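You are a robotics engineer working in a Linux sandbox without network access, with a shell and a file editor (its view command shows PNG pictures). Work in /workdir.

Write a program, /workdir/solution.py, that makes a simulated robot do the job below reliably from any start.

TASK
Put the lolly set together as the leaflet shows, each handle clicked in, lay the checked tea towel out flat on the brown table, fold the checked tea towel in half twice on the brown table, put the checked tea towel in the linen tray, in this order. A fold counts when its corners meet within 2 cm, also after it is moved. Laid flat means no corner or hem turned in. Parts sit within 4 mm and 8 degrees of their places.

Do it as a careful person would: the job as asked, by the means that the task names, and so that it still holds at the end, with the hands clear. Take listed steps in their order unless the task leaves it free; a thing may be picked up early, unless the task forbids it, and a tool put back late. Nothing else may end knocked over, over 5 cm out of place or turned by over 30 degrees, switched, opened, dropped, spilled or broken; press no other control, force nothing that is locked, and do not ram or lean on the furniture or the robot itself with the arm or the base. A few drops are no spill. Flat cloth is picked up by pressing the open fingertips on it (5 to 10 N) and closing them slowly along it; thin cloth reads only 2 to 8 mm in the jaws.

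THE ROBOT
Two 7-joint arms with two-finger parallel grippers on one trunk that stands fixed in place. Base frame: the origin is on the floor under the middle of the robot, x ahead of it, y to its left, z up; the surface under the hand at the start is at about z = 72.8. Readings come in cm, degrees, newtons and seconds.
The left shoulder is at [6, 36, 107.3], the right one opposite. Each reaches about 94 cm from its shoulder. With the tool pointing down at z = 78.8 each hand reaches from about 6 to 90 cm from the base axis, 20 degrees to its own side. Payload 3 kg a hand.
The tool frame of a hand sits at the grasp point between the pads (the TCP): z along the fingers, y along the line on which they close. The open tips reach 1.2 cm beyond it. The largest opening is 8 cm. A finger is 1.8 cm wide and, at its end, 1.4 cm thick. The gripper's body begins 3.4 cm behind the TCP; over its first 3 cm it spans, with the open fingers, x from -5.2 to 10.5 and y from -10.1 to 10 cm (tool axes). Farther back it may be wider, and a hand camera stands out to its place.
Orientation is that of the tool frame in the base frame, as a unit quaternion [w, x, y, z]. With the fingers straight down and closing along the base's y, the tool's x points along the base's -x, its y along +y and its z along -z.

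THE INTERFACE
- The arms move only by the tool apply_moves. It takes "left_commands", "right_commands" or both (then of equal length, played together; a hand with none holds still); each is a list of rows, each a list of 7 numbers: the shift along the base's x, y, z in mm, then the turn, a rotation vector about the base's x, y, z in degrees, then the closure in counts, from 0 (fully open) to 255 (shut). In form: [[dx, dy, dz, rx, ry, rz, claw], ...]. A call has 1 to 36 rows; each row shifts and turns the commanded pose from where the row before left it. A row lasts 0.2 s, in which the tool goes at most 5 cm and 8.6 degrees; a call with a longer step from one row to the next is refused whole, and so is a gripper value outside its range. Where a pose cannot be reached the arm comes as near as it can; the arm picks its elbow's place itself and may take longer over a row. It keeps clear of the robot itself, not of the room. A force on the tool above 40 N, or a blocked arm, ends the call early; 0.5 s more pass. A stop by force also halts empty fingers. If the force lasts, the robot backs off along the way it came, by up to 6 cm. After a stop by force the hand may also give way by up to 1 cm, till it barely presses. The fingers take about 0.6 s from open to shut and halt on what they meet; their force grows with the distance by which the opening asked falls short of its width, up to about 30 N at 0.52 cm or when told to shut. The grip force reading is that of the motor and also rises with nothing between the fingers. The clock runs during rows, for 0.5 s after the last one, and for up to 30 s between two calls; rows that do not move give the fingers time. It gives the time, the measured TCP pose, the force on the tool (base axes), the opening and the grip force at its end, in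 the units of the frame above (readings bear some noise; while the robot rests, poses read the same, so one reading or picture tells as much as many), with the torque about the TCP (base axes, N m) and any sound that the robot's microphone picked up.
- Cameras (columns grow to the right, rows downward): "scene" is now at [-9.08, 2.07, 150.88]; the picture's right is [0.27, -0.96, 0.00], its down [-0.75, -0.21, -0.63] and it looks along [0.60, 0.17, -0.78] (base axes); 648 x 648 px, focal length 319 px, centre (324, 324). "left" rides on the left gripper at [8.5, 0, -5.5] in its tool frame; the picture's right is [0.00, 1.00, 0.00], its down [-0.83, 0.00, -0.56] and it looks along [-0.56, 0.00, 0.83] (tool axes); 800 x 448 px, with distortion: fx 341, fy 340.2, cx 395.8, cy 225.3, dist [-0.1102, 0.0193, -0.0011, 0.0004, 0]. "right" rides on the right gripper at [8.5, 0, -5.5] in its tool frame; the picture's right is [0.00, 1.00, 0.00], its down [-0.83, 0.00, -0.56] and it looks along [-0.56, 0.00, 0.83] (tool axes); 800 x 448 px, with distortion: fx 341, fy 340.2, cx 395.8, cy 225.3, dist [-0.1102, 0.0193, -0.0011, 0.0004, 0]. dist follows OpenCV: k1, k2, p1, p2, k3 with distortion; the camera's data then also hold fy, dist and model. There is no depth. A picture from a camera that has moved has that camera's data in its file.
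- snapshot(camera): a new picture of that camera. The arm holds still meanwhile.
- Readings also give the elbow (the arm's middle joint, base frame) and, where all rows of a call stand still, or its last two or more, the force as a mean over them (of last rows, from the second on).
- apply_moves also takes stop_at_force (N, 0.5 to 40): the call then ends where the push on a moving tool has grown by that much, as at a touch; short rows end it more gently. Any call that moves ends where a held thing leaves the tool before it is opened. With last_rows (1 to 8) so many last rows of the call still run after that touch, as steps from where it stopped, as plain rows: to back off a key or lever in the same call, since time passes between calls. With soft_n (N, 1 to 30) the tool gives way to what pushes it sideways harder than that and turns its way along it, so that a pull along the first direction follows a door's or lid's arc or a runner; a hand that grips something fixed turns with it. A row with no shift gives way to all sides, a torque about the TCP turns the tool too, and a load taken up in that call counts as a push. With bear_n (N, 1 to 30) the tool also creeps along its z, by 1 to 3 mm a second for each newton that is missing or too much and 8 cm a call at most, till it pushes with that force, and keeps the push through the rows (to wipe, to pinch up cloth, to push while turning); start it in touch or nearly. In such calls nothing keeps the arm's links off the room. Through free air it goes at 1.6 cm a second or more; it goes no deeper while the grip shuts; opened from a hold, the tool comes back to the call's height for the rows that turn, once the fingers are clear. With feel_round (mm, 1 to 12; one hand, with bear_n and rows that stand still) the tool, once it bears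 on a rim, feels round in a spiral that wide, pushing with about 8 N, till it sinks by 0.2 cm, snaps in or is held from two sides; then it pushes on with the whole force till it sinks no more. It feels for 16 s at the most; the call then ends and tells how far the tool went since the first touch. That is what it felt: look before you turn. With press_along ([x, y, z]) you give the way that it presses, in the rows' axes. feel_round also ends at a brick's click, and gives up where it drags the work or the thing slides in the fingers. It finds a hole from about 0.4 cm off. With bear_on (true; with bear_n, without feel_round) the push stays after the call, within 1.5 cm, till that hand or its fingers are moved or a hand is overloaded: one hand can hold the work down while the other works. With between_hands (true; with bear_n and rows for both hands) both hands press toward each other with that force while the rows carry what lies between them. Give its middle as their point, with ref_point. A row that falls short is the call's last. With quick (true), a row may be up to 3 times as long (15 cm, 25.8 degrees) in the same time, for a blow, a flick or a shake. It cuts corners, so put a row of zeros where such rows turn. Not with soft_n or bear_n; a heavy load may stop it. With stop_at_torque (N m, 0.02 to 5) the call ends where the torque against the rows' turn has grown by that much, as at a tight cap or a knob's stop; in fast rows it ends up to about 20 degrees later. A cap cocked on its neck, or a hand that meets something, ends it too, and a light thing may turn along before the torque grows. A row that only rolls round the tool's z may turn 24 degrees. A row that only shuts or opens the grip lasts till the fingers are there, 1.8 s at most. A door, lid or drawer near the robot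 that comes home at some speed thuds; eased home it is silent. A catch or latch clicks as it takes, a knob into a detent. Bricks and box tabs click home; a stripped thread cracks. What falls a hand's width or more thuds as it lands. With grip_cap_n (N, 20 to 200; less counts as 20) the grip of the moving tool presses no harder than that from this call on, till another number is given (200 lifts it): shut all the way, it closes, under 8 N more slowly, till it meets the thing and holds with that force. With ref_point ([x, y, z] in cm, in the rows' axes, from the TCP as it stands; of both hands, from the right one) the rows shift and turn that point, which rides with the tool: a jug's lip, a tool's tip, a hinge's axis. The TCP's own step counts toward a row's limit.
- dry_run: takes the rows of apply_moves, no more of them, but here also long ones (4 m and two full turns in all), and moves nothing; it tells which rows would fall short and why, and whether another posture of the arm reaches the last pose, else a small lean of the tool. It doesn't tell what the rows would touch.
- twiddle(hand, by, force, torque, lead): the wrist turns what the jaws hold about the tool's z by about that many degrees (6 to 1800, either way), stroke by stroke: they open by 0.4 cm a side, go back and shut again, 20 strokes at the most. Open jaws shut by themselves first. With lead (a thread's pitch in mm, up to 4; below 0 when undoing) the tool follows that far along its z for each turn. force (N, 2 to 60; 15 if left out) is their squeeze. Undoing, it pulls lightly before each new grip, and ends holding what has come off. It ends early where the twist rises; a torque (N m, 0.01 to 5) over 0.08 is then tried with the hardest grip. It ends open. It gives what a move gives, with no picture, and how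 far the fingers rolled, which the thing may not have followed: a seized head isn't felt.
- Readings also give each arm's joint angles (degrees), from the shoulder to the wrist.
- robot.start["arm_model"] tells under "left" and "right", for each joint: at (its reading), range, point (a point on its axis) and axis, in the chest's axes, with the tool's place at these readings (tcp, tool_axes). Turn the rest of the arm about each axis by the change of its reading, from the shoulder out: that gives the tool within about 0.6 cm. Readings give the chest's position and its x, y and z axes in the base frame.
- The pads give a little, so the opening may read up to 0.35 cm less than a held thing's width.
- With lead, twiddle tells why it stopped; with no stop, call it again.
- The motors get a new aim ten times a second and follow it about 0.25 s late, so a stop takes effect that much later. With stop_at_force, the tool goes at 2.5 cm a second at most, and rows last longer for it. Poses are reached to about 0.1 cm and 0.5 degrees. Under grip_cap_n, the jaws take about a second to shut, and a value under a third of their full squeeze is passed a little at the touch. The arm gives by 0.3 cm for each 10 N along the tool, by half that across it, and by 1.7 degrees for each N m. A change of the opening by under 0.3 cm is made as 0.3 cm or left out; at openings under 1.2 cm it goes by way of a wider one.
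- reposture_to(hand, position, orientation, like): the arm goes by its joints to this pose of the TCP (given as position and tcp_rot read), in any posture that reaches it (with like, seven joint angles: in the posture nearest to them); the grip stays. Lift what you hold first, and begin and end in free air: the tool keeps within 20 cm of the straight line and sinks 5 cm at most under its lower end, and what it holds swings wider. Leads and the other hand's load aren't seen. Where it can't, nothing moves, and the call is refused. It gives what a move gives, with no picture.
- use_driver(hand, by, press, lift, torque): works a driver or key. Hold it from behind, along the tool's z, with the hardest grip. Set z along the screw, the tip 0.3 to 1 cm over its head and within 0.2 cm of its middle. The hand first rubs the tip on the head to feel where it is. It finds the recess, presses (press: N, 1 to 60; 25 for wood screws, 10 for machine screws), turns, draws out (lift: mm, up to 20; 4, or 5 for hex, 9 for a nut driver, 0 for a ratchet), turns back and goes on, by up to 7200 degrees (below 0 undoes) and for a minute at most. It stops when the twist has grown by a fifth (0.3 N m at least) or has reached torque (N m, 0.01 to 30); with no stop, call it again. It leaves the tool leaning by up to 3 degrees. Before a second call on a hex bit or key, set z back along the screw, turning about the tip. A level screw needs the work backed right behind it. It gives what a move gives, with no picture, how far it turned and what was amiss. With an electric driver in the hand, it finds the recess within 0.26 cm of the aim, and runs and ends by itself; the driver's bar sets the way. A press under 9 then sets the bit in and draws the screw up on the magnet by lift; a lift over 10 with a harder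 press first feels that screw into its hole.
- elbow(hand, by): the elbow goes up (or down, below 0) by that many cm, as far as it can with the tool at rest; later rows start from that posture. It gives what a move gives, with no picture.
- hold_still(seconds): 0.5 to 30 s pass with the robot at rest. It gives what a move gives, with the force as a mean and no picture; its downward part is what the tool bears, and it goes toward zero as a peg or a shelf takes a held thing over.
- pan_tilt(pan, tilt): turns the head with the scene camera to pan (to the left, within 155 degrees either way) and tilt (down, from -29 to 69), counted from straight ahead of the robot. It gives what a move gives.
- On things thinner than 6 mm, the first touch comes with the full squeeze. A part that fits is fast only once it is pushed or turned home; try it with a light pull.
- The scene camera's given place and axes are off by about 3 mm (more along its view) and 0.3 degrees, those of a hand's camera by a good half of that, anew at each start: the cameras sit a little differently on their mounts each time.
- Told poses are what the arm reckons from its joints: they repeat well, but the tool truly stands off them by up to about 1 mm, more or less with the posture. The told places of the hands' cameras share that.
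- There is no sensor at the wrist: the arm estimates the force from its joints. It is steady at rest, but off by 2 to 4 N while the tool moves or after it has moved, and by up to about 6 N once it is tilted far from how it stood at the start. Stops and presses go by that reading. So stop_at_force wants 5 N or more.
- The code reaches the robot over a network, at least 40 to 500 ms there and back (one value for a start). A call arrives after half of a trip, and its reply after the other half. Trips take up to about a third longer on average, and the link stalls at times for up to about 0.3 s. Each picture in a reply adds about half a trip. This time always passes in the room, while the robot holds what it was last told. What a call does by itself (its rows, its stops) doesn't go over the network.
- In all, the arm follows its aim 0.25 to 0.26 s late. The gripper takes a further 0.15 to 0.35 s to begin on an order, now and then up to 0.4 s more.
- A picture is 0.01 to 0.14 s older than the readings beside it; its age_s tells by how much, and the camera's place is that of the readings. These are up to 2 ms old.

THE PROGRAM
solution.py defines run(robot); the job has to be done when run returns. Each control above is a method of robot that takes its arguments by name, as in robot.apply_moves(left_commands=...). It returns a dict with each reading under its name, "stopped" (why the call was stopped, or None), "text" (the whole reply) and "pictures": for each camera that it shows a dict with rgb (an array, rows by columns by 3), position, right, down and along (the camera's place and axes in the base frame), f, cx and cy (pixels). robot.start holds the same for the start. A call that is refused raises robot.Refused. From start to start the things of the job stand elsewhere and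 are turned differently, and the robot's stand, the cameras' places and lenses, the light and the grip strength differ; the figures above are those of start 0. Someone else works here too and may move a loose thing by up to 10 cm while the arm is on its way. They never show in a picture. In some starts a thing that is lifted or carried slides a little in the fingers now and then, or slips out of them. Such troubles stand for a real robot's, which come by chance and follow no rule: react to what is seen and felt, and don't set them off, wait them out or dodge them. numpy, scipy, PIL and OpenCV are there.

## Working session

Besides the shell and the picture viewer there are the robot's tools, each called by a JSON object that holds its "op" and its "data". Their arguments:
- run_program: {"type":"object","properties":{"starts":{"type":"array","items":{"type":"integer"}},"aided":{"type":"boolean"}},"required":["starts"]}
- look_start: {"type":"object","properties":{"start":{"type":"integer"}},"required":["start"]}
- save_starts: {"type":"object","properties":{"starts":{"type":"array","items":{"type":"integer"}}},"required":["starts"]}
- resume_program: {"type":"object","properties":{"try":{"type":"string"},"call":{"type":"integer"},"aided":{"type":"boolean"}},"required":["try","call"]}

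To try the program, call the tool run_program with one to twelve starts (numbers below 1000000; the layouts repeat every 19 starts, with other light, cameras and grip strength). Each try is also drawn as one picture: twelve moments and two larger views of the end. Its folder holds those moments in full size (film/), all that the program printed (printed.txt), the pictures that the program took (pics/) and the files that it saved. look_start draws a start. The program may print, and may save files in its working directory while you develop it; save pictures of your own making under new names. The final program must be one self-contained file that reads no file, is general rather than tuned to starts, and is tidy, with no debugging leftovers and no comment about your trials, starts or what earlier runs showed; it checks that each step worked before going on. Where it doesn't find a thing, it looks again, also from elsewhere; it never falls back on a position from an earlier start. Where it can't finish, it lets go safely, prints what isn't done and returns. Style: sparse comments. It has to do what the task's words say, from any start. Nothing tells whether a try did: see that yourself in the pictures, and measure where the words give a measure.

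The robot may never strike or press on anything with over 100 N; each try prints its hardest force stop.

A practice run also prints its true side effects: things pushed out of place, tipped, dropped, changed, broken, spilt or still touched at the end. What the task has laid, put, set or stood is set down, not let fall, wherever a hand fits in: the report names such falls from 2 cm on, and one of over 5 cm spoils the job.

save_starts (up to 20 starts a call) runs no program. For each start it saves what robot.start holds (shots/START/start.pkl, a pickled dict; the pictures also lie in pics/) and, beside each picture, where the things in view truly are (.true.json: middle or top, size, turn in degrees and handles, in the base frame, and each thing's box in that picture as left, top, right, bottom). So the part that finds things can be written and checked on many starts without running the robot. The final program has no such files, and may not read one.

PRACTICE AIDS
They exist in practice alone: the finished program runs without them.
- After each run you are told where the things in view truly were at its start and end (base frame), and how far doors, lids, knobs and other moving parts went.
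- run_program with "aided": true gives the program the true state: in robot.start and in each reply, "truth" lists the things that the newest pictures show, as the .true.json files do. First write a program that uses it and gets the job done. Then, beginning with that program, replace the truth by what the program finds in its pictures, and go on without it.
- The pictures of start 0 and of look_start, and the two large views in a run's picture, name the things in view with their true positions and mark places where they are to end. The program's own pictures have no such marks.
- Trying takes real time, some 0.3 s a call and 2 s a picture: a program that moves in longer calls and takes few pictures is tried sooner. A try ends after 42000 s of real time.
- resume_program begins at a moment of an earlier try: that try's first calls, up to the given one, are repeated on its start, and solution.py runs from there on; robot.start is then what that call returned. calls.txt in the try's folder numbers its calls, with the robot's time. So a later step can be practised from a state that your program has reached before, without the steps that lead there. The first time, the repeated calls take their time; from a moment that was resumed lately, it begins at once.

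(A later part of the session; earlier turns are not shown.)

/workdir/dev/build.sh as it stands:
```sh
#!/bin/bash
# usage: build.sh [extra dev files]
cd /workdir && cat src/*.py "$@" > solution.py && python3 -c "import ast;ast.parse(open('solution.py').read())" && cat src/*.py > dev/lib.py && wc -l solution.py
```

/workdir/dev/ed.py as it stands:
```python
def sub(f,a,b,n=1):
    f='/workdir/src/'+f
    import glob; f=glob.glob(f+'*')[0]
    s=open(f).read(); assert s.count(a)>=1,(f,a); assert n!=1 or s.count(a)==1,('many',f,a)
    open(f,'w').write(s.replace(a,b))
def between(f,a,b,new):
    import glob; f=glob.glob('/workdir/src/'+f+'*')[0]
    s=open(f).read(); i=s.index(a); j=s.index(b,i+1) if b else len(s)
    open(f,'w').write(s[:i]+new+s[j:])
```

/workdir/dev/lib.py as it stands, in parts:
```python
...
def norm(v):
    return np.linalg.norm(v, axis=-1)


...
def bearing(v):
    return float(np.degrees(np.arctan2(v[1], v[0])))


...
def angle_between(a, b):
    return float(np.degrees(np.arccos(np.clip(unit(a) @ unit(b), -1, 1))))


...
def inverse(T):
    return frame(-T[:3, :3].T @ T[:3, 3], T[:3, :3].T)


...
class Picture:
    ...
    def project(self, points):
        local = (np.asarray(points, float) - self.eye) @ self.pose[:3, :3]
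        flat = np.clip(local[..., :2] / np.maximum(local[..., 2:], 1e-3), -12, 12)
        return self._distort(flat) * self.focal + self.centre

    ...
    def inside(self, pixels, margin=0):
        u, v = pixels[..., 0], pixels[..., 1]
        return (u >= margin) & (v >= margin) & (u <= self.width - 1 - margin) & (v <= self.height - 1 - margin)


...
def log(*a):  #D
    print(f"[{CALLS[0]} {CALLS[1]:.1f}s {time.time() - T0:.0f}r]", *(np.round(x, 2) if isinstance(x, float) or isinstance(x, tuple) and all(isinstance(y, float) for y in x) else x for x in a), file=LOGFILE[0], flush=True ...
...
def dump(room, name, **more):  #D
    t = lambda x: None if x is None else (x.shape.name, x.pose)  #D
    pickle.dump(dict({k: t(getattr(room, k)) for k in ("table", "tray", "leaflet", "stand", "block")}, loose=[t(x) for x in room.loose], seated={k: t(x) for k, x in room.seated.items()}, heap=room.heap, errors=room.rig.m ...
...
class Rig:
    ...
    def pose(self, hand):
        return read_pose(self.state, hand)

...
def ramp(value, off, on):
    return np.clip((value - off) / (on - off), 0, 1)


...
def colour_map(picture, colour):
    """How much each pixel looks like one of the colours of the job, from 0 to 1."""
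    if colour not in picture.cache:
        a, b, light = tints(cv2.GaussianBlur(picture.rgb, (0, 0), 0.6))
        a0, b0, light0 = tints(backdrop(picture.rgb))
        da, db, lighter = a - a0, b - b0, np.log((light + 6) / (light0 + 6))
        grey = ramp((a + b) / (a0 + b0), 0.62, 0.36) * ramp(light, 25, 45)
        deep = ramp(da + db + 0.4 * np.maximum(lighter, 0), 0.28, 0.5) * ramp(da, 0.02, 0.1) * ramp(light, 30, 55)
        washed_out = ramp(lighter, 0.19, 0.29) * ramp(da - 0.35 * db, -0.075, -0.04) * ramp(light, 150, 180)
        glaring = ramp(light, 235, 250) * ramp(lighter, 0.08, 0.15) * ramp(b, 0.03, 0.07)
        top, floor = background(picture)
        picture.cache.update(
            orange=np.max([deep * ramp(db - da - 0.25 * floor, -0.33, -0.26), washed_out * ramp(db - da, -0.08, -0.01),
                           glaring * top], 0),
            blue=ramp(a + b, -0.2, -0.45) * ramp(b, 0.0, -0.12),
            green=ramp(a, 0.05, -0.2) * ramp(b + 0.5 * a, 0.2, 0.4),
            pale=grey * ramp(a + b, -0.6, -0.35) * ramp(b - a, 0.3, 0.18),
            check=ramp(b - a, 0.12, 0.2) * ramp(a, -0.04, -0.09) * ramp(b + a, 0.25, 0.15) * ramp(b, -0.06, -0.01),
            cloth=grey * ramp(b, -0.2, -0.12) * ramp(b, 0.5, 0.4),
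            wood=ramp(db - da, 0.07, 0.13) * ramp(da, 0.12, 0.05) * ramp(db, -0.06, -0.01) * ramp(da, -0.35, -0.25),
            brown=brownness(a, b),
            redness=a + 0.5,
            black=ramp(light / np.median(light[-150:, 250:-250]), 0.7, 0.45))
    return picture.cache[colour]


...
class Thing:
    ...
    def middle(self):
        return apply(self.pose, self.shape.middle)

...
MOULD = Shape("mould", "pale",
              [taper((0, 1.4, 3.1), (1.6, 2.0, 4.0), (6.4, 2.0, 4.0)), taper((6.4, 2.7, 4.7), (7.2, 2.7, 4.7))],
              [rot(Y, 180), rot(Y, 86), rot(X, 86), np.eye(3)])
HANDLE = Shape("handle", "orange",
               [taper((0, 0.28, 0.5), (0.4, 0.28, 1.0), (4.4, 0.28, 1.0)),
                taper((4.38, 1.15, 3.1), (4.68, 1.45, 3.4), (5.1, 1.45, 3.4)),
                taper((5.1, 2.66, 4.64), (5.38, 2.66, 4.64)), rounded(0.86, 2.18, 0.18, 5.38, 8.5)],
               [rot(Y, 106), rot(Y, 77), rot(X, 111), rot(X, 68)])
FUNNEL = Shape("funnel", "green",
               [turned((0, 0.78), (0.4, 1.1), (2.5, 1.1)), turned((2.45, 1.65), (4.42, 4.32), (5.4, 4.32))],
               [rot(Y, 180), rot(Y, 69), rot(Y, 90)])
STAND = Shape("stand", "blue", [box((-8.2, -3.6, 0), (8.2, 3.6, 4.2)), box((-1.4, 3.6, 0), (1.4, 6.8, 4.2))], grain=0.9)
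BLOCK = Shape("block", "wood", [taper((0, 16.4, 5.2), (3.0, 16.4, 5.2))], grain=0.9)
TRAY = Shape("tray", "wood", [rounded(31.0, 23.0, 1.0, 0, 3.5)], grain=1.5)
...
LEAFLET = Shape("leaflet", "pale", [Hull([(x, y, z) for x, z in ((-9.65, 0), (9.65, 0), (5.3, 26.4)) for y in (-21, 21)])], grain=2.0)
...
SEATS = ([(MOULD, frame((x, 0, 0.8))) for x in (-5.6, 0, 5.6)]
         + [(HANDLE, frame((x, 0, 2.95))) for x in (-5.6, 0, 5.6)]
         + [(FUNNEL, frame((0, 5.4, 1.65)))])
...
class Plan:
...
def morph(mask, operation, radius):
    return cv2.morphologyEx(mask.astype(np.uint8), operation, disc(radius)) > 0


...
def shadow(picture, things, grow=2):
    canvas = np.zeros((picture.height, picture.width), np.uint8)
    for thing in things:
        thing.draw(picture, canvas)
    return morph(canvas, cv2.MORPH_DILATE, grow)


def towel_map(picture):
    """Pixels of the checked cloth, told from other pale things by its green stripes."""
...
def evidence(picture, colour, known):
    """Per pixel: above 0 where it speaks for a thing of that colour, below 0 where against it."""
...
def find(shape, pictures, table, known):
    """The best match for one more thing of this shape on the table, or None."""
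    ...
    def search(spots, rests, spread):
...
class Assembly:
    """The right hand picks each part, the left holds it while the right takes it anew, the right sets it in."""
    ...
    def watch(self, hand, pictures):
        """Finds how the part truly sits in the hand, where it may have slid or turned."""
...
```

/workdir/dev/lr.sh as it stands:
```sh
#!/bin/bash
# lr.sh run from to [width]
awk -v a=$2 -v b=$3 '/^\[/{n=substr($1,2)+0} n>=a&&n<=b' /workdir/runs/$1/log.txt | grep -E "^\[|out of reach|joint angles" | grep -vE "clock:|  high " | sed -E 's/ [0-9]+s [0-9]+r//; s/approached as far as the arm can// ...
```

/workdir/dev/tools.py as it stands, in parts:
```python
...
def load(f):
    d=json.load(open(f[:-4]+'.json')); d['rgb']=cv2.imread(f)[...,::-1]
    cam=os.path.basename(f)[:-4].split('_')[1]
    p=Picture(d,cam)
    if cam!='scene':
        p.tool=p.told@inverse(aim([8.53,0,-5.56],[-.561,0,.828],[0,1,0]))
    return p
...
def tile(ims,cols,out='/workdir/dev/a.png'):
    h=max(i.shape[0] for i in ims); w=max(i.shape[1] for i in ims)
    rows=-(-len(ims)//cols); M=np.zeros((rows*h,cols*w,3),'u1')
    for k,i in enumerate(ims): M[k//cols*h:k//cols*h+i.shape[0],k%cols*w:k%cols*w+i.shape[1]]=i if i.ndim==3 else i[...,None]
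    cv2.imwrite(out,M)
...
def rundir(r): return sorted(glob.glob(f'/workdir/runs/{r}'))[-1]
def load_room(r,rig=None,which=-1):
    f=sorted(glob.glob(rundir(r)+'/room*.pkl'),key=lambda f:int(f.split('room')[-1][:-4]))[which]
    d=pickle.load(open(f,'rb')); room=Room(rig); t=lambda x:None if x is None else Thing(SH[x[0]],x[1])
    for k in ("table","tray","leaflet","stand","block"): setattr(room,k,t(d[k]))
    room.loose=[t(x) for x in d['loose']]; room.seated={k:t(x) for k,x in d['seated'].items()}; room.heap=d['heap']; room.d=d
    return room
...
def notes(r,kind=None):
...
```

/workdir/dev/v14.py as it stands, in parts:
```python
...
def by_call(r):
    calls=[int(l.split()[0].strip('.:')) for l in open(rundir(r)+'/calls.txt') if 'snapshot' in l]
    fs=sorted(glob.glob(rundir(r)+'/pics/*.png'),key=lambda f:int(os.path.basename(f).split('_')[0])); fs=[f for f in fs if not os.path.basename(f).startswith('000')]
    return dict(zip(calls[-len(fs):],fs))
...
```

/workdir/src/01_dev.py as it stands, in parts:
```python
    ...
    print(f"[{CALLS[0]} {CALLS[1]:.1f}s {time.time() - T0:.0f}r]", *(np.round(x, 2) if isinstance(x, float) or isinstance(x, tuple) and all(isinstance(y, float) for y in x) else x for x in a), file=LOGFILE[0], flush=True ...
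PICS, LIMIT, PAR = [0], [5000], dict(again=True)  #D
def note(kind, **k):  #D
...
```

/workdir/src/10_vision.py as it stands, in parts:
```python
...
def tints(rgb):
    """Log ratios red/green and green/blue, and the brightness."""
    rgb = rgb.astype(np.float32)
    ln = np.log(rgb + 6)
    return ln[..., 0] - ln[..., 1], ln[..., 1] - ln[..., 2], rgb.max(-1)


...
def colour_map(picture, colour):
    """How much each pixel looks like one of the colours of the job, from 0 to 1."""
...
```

```bash
cd /workdir/dev; ./lr.sh 117_start73 275 400 130 | grep -vE "posture|high |travel|lean " | sed 's/ [0-9.]*s [0-9]*r\]/]/' | head -50
```

```text
[277]   closed right 0.9 0.9 [ 1.7  1.6 -1.6]
[281]   watch right 0.8 [-0.05 -0.    0.2 ] [ 0.19 -0.78 -0.02]
[281]   stand 0.99 [-0.05 -0.01  0.  ] 0.09
[283]   watch right 0.76 [ 0.05  0.   -0.03] [ 0.03 -1.16 -0.14]
[283]   stand 0.98 [0.02 0.02 0.  ] 0.02
[285]   in [-0.01 -0.02  0.41] [ 0.9 -0.8 -0.5] False
[286]   home [ 0.09 -0.05 -0.14] [ 0.5  0.  -0.1] heard: snap 
[288] fill 6 cost 0.84
[288]   pick right [ 42.31 -14.94  76.13] [-0.14 -0.17  3.89] [0.46 0.55 0.69] 4.25
[290]   pick look 0.84 [ 0.08 -0.07  0.01]
[292]   pick look 0.49 [-0.02  0.03  0.06]
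[294]   closed right 4.2 4.25 [ 0.8 -0.1 -1.4]
[295]   meet right 0.66 [ 74.   -12.     6.89] rim 33 [0.19 0.22 1.02] [-0.62 -0.74  0.26]
[299]   watch right 0.42 [ 0.2   0.   -0.56] [-0.38 18.32  0.05]
[299] TROUBLE the funnel has slid too far in the right hand
[306]   put down right [ 44.16 -42.18  74.63] [ 44.18 -42.15  75.79] [-0.25  0.29 -0.92]
[317] stock [5, 4, 3, 2, 1, 0] s[ 55.3 -24.1]0 b[ 65.5 -34.7]0 f[ 43.7 -41.7]180 73.44
[317] fill 6 cost 0.84
[317]   pick right [ 43.69 -41.67  76.14] [-0.   -0.22  3.89] [0.   0.72 0.69] 4.25
[319]   pick look 0.69 [ 0.06 -0.06  0.01]
[321]   pick look 0.47 [-0.02 -0.12  0.07]
[323]   closed right 4.28 4.25 [-0.1  0.9 -1.3]
[324]   meet right 0.76 [ 72.   -12.     7.24] rim 32 [0.   0.29 1.02] [-0.   -0.97  0.26]
[328] TROUBLE the funnel is not to be seen in the right hand
[334]   put down right [ 46.02 -46.22  74.95] [ 46.1  -46.26  75.03] [-0.01  0.72 -0.7 ]
[346] stock [5, 4, 3, 2, 1, 0] s[ 55.3 -24.1]0 b[ 65.5 -34.6]0 f[ 46.1 -45.8]180 73.44
[346] fill 6 cost 0.84
[346]   pick right [ 46.11 -45.84  76.07] [ 0.07 -0.2   3.89] [-0.25  0.68  0.69] 4.25
[348]   pick look 0.7 [ 0.07 -0.11  0.02]
[350]   pick look 0.45 [ 0.02 -0.18  0.06]
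[352]   closed right 4.22 4.25 [ 1.1  1.9 -1.5]
[353]   meet right 0.73 [ 72.   -12.     7.42] rim 32 [-0.1   0.27  1.02] [ 0.33 -0.91  0.26]
[358] TROUBLE the funnel is not to be seen in the right hand
[363]   put down right [52.08 -5.76 75.08] [52.2  -5.74 75.06] [-0.46 -0.55 -0.69]
[376] stock [5, 4, 3, 2, 1, 0] s[ 55.3 -24.1]0 b[ 65.5 -34.7]0 f[52.  -5.9]180 73.44
[376] fill 6 cost 0.84
[376]   pick right [52.   -5.92 76.12] [-0.21  0.04  3.89] [ 0.71 -0.12  0.69] 4.25
[378]   pick look 0.61 [ 0.06 -0.05  0.01]
[380]   pick look 0.47 [0.04 0.03 0.06]
[382]   closed right 4.28 4.25 [ 0.6 -0.8 -1.1]
[383]   meet right 0.64 [72.   -6.    5.16] rim 29 [ 0.29 -0.05  1.02] [-0.95  0.17  0.26]
[387]   watch right 0.55 [ 0.21 -0.03  0.02] [ 0.09 -1.19 -0.03]
[390]   closed left 0.97 1.1 [-3.2 -1.7 -0.4]
[392]   meet left 0.0 [ 70.   -14.     8.54] rim 30 [ 0.   -0.07  5.29] [ 0.    0.24 -0.97]
[397]   watch left 0.48 [ 0.08 -0.11  0.04] [-0.37  2.73 -0.82]
[400]   closed right 4.33 4.25 [ 0.1  1.4 -0.9]
```

```bash
cd /workdir/dev; cat > t29.py <<'E'
from v14 import *
r='117_start60'; num=by_call(r); room=load_room(r)
import pickle
d=pickle.load(open(rundir(r)+'/room385.pkl','rb'))
stand=Thing(STAND,d['stand'][1]); known=[room.tray,room.leaflet,stand,Thing(BLOCK,d['block'][1])]+[Thing(s,stand.pose@f) for s,f in SEATS[:6]]
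ps=[]
for k in sorted(num):
    if 366<k<=385 and 'right' in num[k]:
        p=load(num[k]); p.table=room.table; ps.append(p)
print(len(ps))
ofit=lib.fit
def f2(t,v,*a,**k):
    b=t.pose; s=ofit(t,v,*a,**k); print('  ',round(angle_between(b[:3,2],Z)),round(bearing(b[:3,2])),'->',t.middle.round(1),round(angle_between(t.pose[:3,2],Z)),round(bearing(t.pose[:3,2])),round(s,2)); return s
lib.fit=f2
for n in (5,7):
    t=find(FUNNEL,ps[:n],room.table,known); print(n,t and (t.middle,t.score))
ims=[]
for p in ps:
    c=p.project(np.array([70.3,-5.5,76])).astype(int); im=np.pad(p.rgb,((60,60),(60,60),(0,0))); e=np.pad(evidence(p,'green',known),60)
    if not p.inside(c,0): continue
    a=im[c[1]:c[1]+120,c[0]:c[0]+120,::-1]; b=np.clip(e[c[1]:c[1]+120,c[0]:c[0]+120]*80+150,0,255).astype('u1')
    ims.append(cv2.resize(np.vstack([a,np.dstack([b]*3)]),None,fx=1.7,fy=1.7))
tile(ims,7)
E
python3 t29.py
```

```text
7Traceback (most recent call last):
  File "/workdir/dev/t29.py", line 11, in <module>
    ofit=lib.fit
         ^^^
NameError: name 'lib' is not defined
```

View /workdir/dev/a.png

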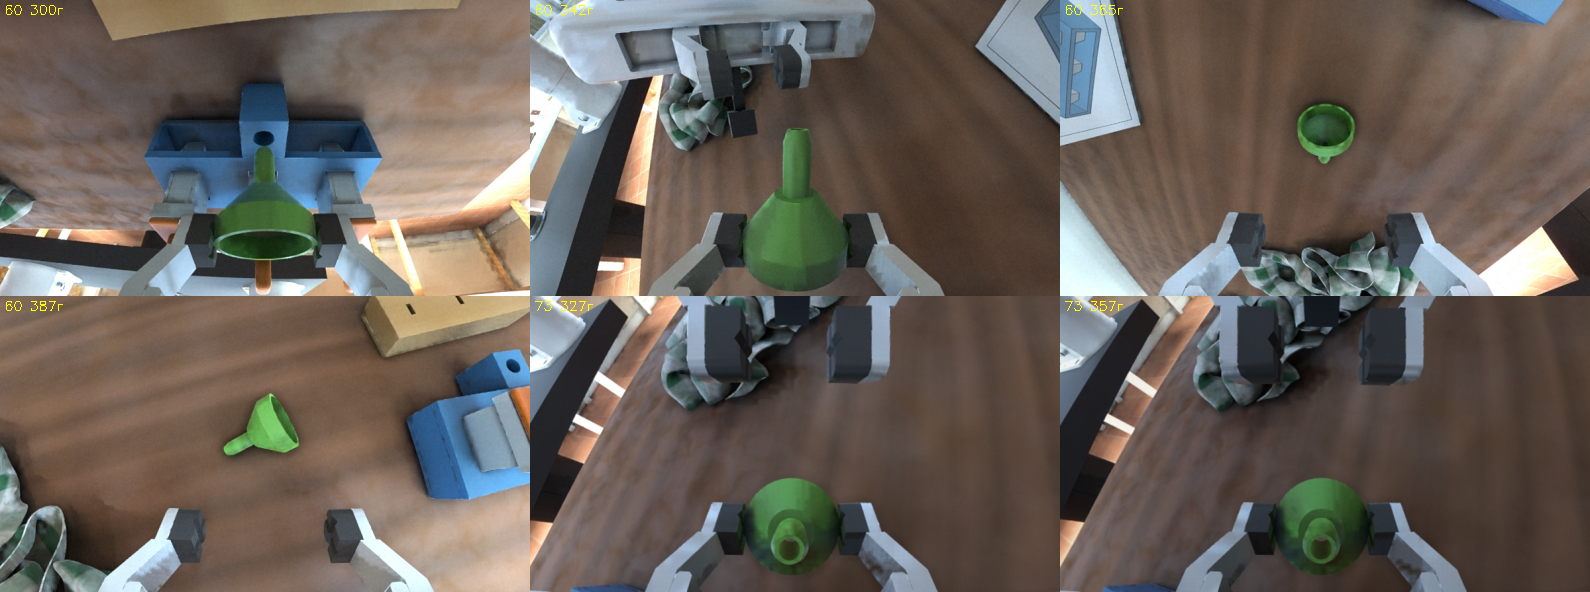

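```bash
cd /workdir/dev; sed -i 's/^import pickle/import pickle,lib/' t29.py; python3 t29.py
```

```text
7
   90 36 -> [69.6 -7.6 75.8] 90 50 0.29
   69 168 -> [72.4 -6.8 75.2] 69 170 0.33
   180 156 -> [70.9 -6.1 76.5] 180 156 0.42
   65 168 -> [71.8 -6.5 75. ] 43 -172 0.43
   115 12 -> [69.6 -7.  76.6] 138 34 0.45
   90 180 -> [72.3 -6.6 75.8] 77 180 0.35
   165 -156 -> [70.8 -6.2 78. ] 170 -129 0.36
   140 12 -> [69.6 -6.9 76.6] 139 35 0.45
   15 -36 -> [70.3 -6.4 74.4] 8 -75 0.51
   40 156 -> [71.2 -6.5 74.6] 23 -160 0.52
   90 -60 -> [70.  -5.1 75.8] 67 -73 0.75
   65 48 -> [69.7 -7.7 75.7] 81 58 0.32
   140 -132 -> [70.7 -6.4 78.7] 168 -126 0.39
5 None
   69 -72 -> [70.1 -4.9 75.2] 69 -72 0.68
   90 -60 -> [70.  -5.2 75.9] 90 -66 0.53
   180 156 -> [70.9 -6.1 76.5] 180 158 0.42
   90 108 -> [71.1 -8.2 75.9] 90 109 0.25
   69 108 -> [71.1 -8.2 75.2] 69 109 0.24
   90 -60 -> [70.  -5.  75.6] 72 -71 0.72
   65 -72 -> [70.  -5.  75.7] 66 -73 0.72
   115 -60 -> [70.3 -5.  74.7] 111 -58 0.55
   165 -60 -> [70.3 -6.7 77.6] 170 49 0.43
   140 12 -> [69.7 -6.7 76.1] 139 24 0.43
   15 -36 -> [70.5 -6.5 74.4] 7 -122 0.53
   40 -72 -> [70.  -5.  75.7] 64 -74 0.73
   140 156 -> [71.9 -6.5 76.6] 137 169 0.34
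   115 36 -> [69.4 -7.4 77.6] 140 37 0.48
   65 48 -> [69.7 -7.5 75.4] 88 53 0.33
7 (array([70.91, -6.06, 76.46]), (0.42, 0.27))
```

View /workdir/dev/a.png

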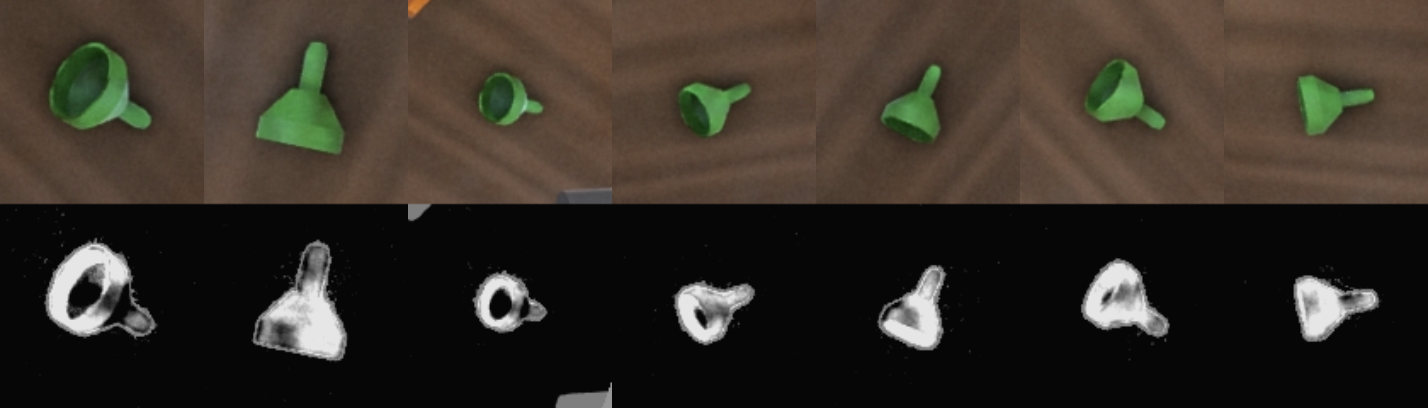

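```bash
cd /workdir/dev; grep -n "^def tints" -A6 ../src/10_vision.py; grep -n "^def backdrop" -A8 ../src/10_vision.py; cat > t30.py <<'E'
from v14 import *
import pickle
S={}
for d in sorted(glob.glob('/workdir/runs/11[457]_start*')):
    r=d.split('/')[-1]; L=open(d+'/log.txt').read(); m=re.search(r'\[(\d+) \S+ \S+ ASSEMBLED',L)
    if not m: continue
    n=int(m.group(1)); num=by_call(r); room=load_room(r); f=Thing(FUNNEL,room.stand.pose@SEATS[6][1]); F=[];T=[];B=[]
    for k in [k for k in sorted(num) if k<n and 'right' in num[k]][-3:]:
        p=load(num[k]); p.table=room.table; a,b,l=tints(cv2.GaussianBlur(p.rgb,(0,0),.6)); V=np.dstack([a,b,l])
        m=morph(shadow(p,[f],0),cv2.MORPH_ERODE,2)&(a<-.05)&(b>0); F.append(V[m])
        T.append(V[(towel_map(p)>.5)&(a<-.12)&(b>0)&(l>25)&~shadow(p,[f],6)]); B.append(V[colour_map(p,'brown')>.5])
    F,T,B=map(np.vstack,(F,T,B)); S[r]=F,T,B
    g=lambda V:V[:,1]+.5*V[:,0]; P=lambda x,*q:np.percentile(x,q).round(2) if len(x) else None
    print(r[:3],r[9:],'tab',np.median(B,0)[:2].round(2),'F g',P(g(F),10,50),'b',P(F[:,1],10,50),'a',P(F[:,0],50),'| T g',P(g(T),50,98),'b',P(T[:,1],50,98),'a',P(T[:,0],50))
pickle.dump(S,open('/tmp/S.pkl','wb'))
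E
python3 t30.py
```

```text
7:def tints(rgb):
8-    """Log ratios red/green and green/blue, and the brightness."""
9-    rgb = rgb.astype(np.float32)
10-    ln = np.log(rgb + 6)
11-    return ln[..., 0] - ln[..., 1], ln[..., 1] - ln[..., 2], rgb.max(-1)
12-
13-
18:def backdrop(rgb):
19-    """The table's colour all over the picture, with its sheen and the cast of the light."""
20-    small = cv2.resize(rgb, None, fx=0.125, fy=0.125, interpolation=cv2.INTER_AREA).astype(np.float32)
21-    brown, log = brownness(*tints(small)[:2])[..., None], np.log(small + 6)
22-    level = ((log * brown).sum((0, 1)) + 30 * (log.mean() + [0.3, 0, -0.26])) / (brown.sum() + 30)
23-    for reach in (12, 5, 4):
24-        weight = brown * np.exp(-((log - level).mean(-1, keepdims=True) / 0.4) ** 2)
25-        level = ((cv2.GaussianBlur(log * weight, (0, 0), reach) + 0.03 * level)
26-                 / (cv2.GaussianBlur(weight, (0, 0), reach)[..., None] + 0.03))
114 20 tab [0.25 0.14] F g [0.35 0.45] b [0.54 0.7 ] a [-0.5] | T g [-0.1   0.01] b [0.08 0.22] a [-0.37]
114 21 tab [0.22 0.18] F g [0.26 0.43] b [0.49 0.7 ] a [-0.55] | T g [-0.07 -0.02] b [0.03 0.23] a [-0.18]
114 23 tab [0.3  0.21] F g [0.44 0.61] b [0.59 0.83] a [-0.44] | T g [-0.01  0.1 ] b [0.12 0.31] a [-0.24]
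114 25 tab [0.28 0.2 ] F g [0.39 0.51] b [0.6  0.74] a [-0.47] | T g [-0.    0.06] b [0.12 0.28] a [-0.22]
114 26 tab [0.27 0.2 ] F g [0.45 0.57] b [0.64 0.81] a [-0.49] | T g [0.   0.08] b [0.12 0.3 ] a [-0.22]
114 27 tab [0.26 0.19] F g [0.43 0.56] b [0.65 0.81] a [-0.51] | T g [-0.05  0.03] b [0.05 0.25] a [-0.18]
114 32 tab [0.28 0.19] F g [0.39 0.53] b [0.57 0.77] a [-0.47] | T g [-0.03  0.06] b [0.12 0.27] a [-0.28]
114 36 tab [0.31 0.24] F g [0.46 0.6 ] b [0.63 0.83] a [-0.47] | T g [0.04 0.1 ] b [0.16 0.32] a [-0.23]
114 37 tab [0.2  0.12] F g [0.35 0.48] b [0.6  0.77] a [-0.58] | T g [-0.13 -0.01] b [0.09 0.21] a [-0.43]
114 38 tab [0.25 0.16] F g [0.37 0.48] b [0.59 0.73] a [-0.51] | T g [-0.06 -0.  ] b [0.05 0.23] a [-0.22]
114 47 tab [0.27 0.22] F g [0.48 0.62] b [0.68 0.87] a [-0.51] | T g [-0.    0.09] b [0.11 0.3 ] a [-0.22]
114 49 tab [0.27 0.21] F g [0.4  0.54] b [0.6  0.79] a [-0.5] | T g [-0.01  0.04] b [0.1  0.26] a [-0.2]
115 39 tab [0.31 0.23] F g [0.42 0.53] b [0.56 0.76] a [-0.45] | T g [0.02 0.08] b [0.16 0.3 ] a [-0.26]
115 40 tab [0.32 0.25] F g [0.41 0.55] b [0.58 0.77] a [-0.44] | T g [0.06 0.13] b [0.19 0.34] a [-0.26]
115 42 tab [0.32 0.22] F g [0.39 0.58] b [0.56 0.81] a [-0.46] | T g [0.02 0.08] b [0.15 0.28] a [-0.23]
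115 43 tab [0.3  0.22] F g [0.37 0.56] b [0.56 0.79] a [-0.48] | T g [0.01 0.07] b [0.14 0.3 ] a [-0.25]
115 44 tab [0.27 0.18] F g [0.39 0.5 ] b [0.6  0.74] a [-0.49] | T g [-0.03  0.03] b [0.09 0.25] a [-0.25]
115 45 tab [0.33 0.29] F g [0.49 0.67] b [0.69 0.9 ] a [-0.47] | T g [0.09 0.17] b [0.22 0.39] a [-0.25]
115 50 tab [0.26 0.24] F g [0.43 0.58] b [0.64 0.84] a [-0.53] | T g [0.01 0.06] b [0.09 0.3 ] a [-0.15]
115 52 tab [0.3  0.22] F g [0.41 0.56] b [0.6  0.81] a [-0.49] | T g [0.02 0.06] b [0.13 0.29] a [-0.23]
115 56 tab [0.34 0.24] F g [0.51 0.66] b [0.67 0.88] a [-0.44] | T g [0.09 0.14] b [0.24 0.35] a [-0.3]
115 57 tab [0.25 0.14] F g [0.28 0.43] b [0.5  0.69] a [-0.53] | T g [-0.09 -0.04] b [0.07 0.22] a [-0.32]
115 67 tab [0.31 0.26] F g [0.41 0.6 ] b [0.58 0.82] a [-0.45] | T g [0.08 0.16] b [0.2  0.36] a [-0.24]
117 58 tab [0.32 0.28] F g [0.53 0.65] b [0.72 0.88] a [-0.46] | T g [0.09 0.16] b [0.22 0.37] a [-0.25]
117 60 tab [0.21 0.18] F g [0.32 0.48] b [0.52 0.75] a [-0.54] | T g [-0.07  0.05] b [0.04 0.26] a [-0.21]
117 61 tab [0.32 0.24] F g [0.41 0.6 ] b [0.57 0.83] a [-0.46] | T g [0.04 0.1 ] b [0.17 0.31] a [-0.24]
117 63 tab [0.2  0.16] F g [0.34 0.45] b [0.6  0.73] a [-0.58] | T g [-0.1  -0.03] b [0.05 0.21] a [-0.32]
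117 64 tab [0.22 0.23] F g [0.42 0.56] b [0.65 0.84] a [-0.57] | T g [-0.04  0.06] b [0.06 0.29] a [-0.18]
117 65 tab [0.31 0.2 ] F g [0.44 0.58] b [0.63 0.81] a [-0.46] | T g [0.01 0.08] b [0.15 0.28] a [-0.24]
117 68 tab [0.33 0.27] F g [0.44 0.58] b [0.6  0.78] a [-0.42] | T g [0.09 0.14] b [0.22 0.34] a [-0.24]
117 69 tab [0.3  0.28] F g [0.51 0.65] b [0.72 0.9 ] a [-0.5] | T g [0.07 0.14] b [0.19 0.36] a [-0.24]
117 72 tab [0.29 0.21] F g [0.36 0.53] b [0.54 0.76] a [-0.46] | T g [0.01 0.07] b [0.15 0.29] a [-0.27]
117 73 tab [0.21 0.14] F g [0.31 0.44] b [0.52 0.72] a [-0.56] | T g [-0.12 -0.01] b [0.06 0.22] a [-0.37]
117 74 tab [0.36 0.28] F g [0.39 0.59] b [0.55 0.77] a [-0.38] | T g [0.12 0.19] b [0.26 0.38] a [-0.26]
117 75 tab [0.22 0.16] F g [0.39 0.53] b [0.63 0.82] a [-0.56] | T g [-0.09  0.01] b [0.07 0.24] a [-0.33]
```

```bash
cd /workdir/dev; cat > t31.py <<'E'
# replay funnel watches
from v14 import *
import pickle,lib
SH={s.name:s for s in (MOULD,HANDLE,FUNNEL,STAND,BLOCK,TRAY,LEAFLET)}
for r in sys.argv[1:]:
    num=by_call(r); room=load_room(r); f=open(rundir(r)+'/notes.pkl','rb'); out=[]; d=room.d
    while 1:
        try: n=pickle.load(f)
        except EOFError: break
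        if n['kind']!='watch' or n['shape']!='funnel': continue
        ps=[load(num[k]) for k in sorted(num) if k<=n['call']][-n['n']:]
        for p in ps:
            p.table=room.table; p.tool=p.told@inverse(d['mounts'][p.camera]); p.opening=n['openings'][p.camera]; p.pose=p.told@d['errors'][p.camera]
        class R: pose=lambda s,h:n['poses'][h]; opening=lambda s,h:n['openings'][h]
        room.rig=R(); room.things=lambda:[Thing(SH[a],b) for a,b in n['things']]; room.carried={n['hand']:(FUNNEL,n['hold'])}
        lib.note=lambda *a,**k:0; lib.log=lambda *a:out.append('%d:%.2f(%.1f,%.0f)'%(n['call'],a[2],norm(a[3]),norm(a[4])))
        try: Assembly(room).watch(n['hand'],ps)
        except Failure: out.append('%d:FAIL'%n['call'])
    print(r,*out,flush=True)
E
export OMP_NUM_THREADS=1; python3 t31.py 117_start60 117_start73 117_start58 117_start74 117_start63
cat > e.py <<'E'
from ed import *
sub('10','ramp(b + 0.5 * a, 0.2, 0.4)','ramp(b + 0.5 * a - np.median(b0), -0.07, 0.07)')
E
python3 e.py; ./build.sh; python3 t29.py | grep -v '^  '; python3 t31.py 117_start60 117_start73 117_start58 117_start74 117_start63
```

```text
117_start60 281:0.59(0.3,3) 291:0.60(0.6,1) 298:0.61(0.2,1) 300:0.71(0.2,2) 343:FAIL 530:FAIL 587:0.57(0.2,6) 596:0.51(0.2,5) 605:0.88(0.2,3) 607:0.78(0.0,1)
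117_start73 299:0.42(0.6,18) 328:FAIL 358:FAIL 387:0.55(0.2,1) 397:0.48(0.1,3) 406:0.81(0.3,3) 408:0.92(0.0,1)
117_start58 302:0.59(0.2,1) 313:0.70(0.1,1) 320:0.93(0.2,2) 322:0.94(0.1,1)
117_start74 381:0.73(0.2,2) 391:0.70(0.4,6) 402:0.91(0.3,5) 404:0.90(0.0,0)
117_start63 476:0.63(0.4,4) 487:0.51(0.3,2) 498:0.66(0.2,3) 500:0.70(0.0,0)
2952 solution.py
7
5 (array([70.13, -5.1 , 75.33]), (0.79, 0.75))
7 (array([70.08, -4.95, 75.24]), (0.77, 0.82))
117_start60 281:0.91(0.3,3) 291:0.72(0.6,1) 298:0.64(0.3,0) 300:0.70(0.0,0) 343:0.53(0.1,18) 530:0.52(0.1,2) 587:0.68(0.1,0) 596:0.66(0.3,5) 605:0.97(0.2,3) 607:0.97(0.0,1)
117_start73 299:0.69(0.3,1) 328:0.64(0.3,1) 358:0.65(0.2,1) 387:0.73(0.4,3) 397:0.61(0.2,1) 406:0.89(0.2,3) 408:0.95(0.0,1)
117_start58 302:0.69(0.2,0) 313:0.71(0.1,0) 320:0.94(0.2,1) 322:0.96(0.1,1)
117_start74 381:0.72(0.2,2) 391:0.76(0.3,7) 402:0.83(0.1,4) 404:0.91(0.1,1)
117_start63 476:0.79(0.4,3) 487:0.64(0.4,4) 498:0.72(0.2,2) 500:0.68(0.1,0)
```

```bash
cd /workdir/dev; cat > t32.py <<'E'
from v14 import *
import pickle
for d in sorted(glob.glob(f'/workdir/runs/{sys.argv[1]}_start*')):
    r=d.split('/')[-1]; num=by_call(r); room=load_room(r); n=min(int(re.search(r'room(\d+)',f).group(1)) for f in glob.glob(d+'/room*.pkl'))
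    D=pickle.load(open(f'{d}/room{n}.pkl','rb')); known=[room.tray,room.leaflet,Thing(STAND,D['stand'][1])]
    ps=[load(num[k]) for k in sorted(num) if 'right' in num[k] and k<=n][-3:]
    for p in ps: p.table=room.table
    t=find(FUNNEL,ps,room.table,known); old=[Thing(FUNNEL,p) for s,p in D['loose'] if s=='funnel']; u=t and find(FUNNEL,ps,room.table,known+[t])
    print(r[9:],t and t.score,old and t and (round(norm(old[0].middle-t.middle),1).item(),round(angle_between(old[0].pose[:3,2],t.pose[:3,2]))),u and u.score,end=' | ',flush=True)
E
export OMP_NUM_THREADS=1; python3 t32.py 117 > /tmp/o1 2>&1 & python3 t32.py 115 > /tmp/o2 2>&1; wait; cat /tmp/o1; echo; cat /tmp/o2; sed -i 's/\[5000\], dict(again=True)/[5200], dict(again=False)/' ../src/01_dev.py; ./build.sh
```

```text
58 (0.82, 0.95) (0.2, 0) None | 60 (0.81, 0.99) (0.2, 0) None | 61 (0.94, 0.98) (0.1, 0) None | 63 (0.97, 1.0) (0.1, 0) None | 64 (0.88, 0.99) (0.1, 0) None | 65 (0.88, 0.99) (0.1, 0) None | 68 (0.89, 0.98) (0.1, 0) None | 69 (0.88, 0.99) (0.1, 0) None | 72 (0.92, 1.0) (0.1, 0) None | 73 (0.95, 1.0) (0.1, 0) None | 74 (0.96, 1.0) (0.1, 0) None | 75 (0.83, 1.0) (0.1, 0) None | 
39 (0.84, 0.98) (0.2, 0) None | 40 (0.91, 1.0) (0.3, 0) None | 42 (0.75, 0.93) (0.1, 0) None | 43 (0.86, 1.0) (0.1, 0) None | 44 (1.0, 1.0) (0.1, 0) None | 45 (0.94, 1.0) (0.2, 0) None | 50 (0.89, 0.99) (0.2, 0) None | 52 (0.86, 1.0) (0.1, 0) None | 54 (0.97, 0.97) (0.1, 0) None | 56 (0.87, 0.98) (0.2, 0) None | 57 (0.99, 0.99) (0.1, 0) None | 67 (0.89, 0.99) (0.1, 0) None | 2952 solution.py
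```

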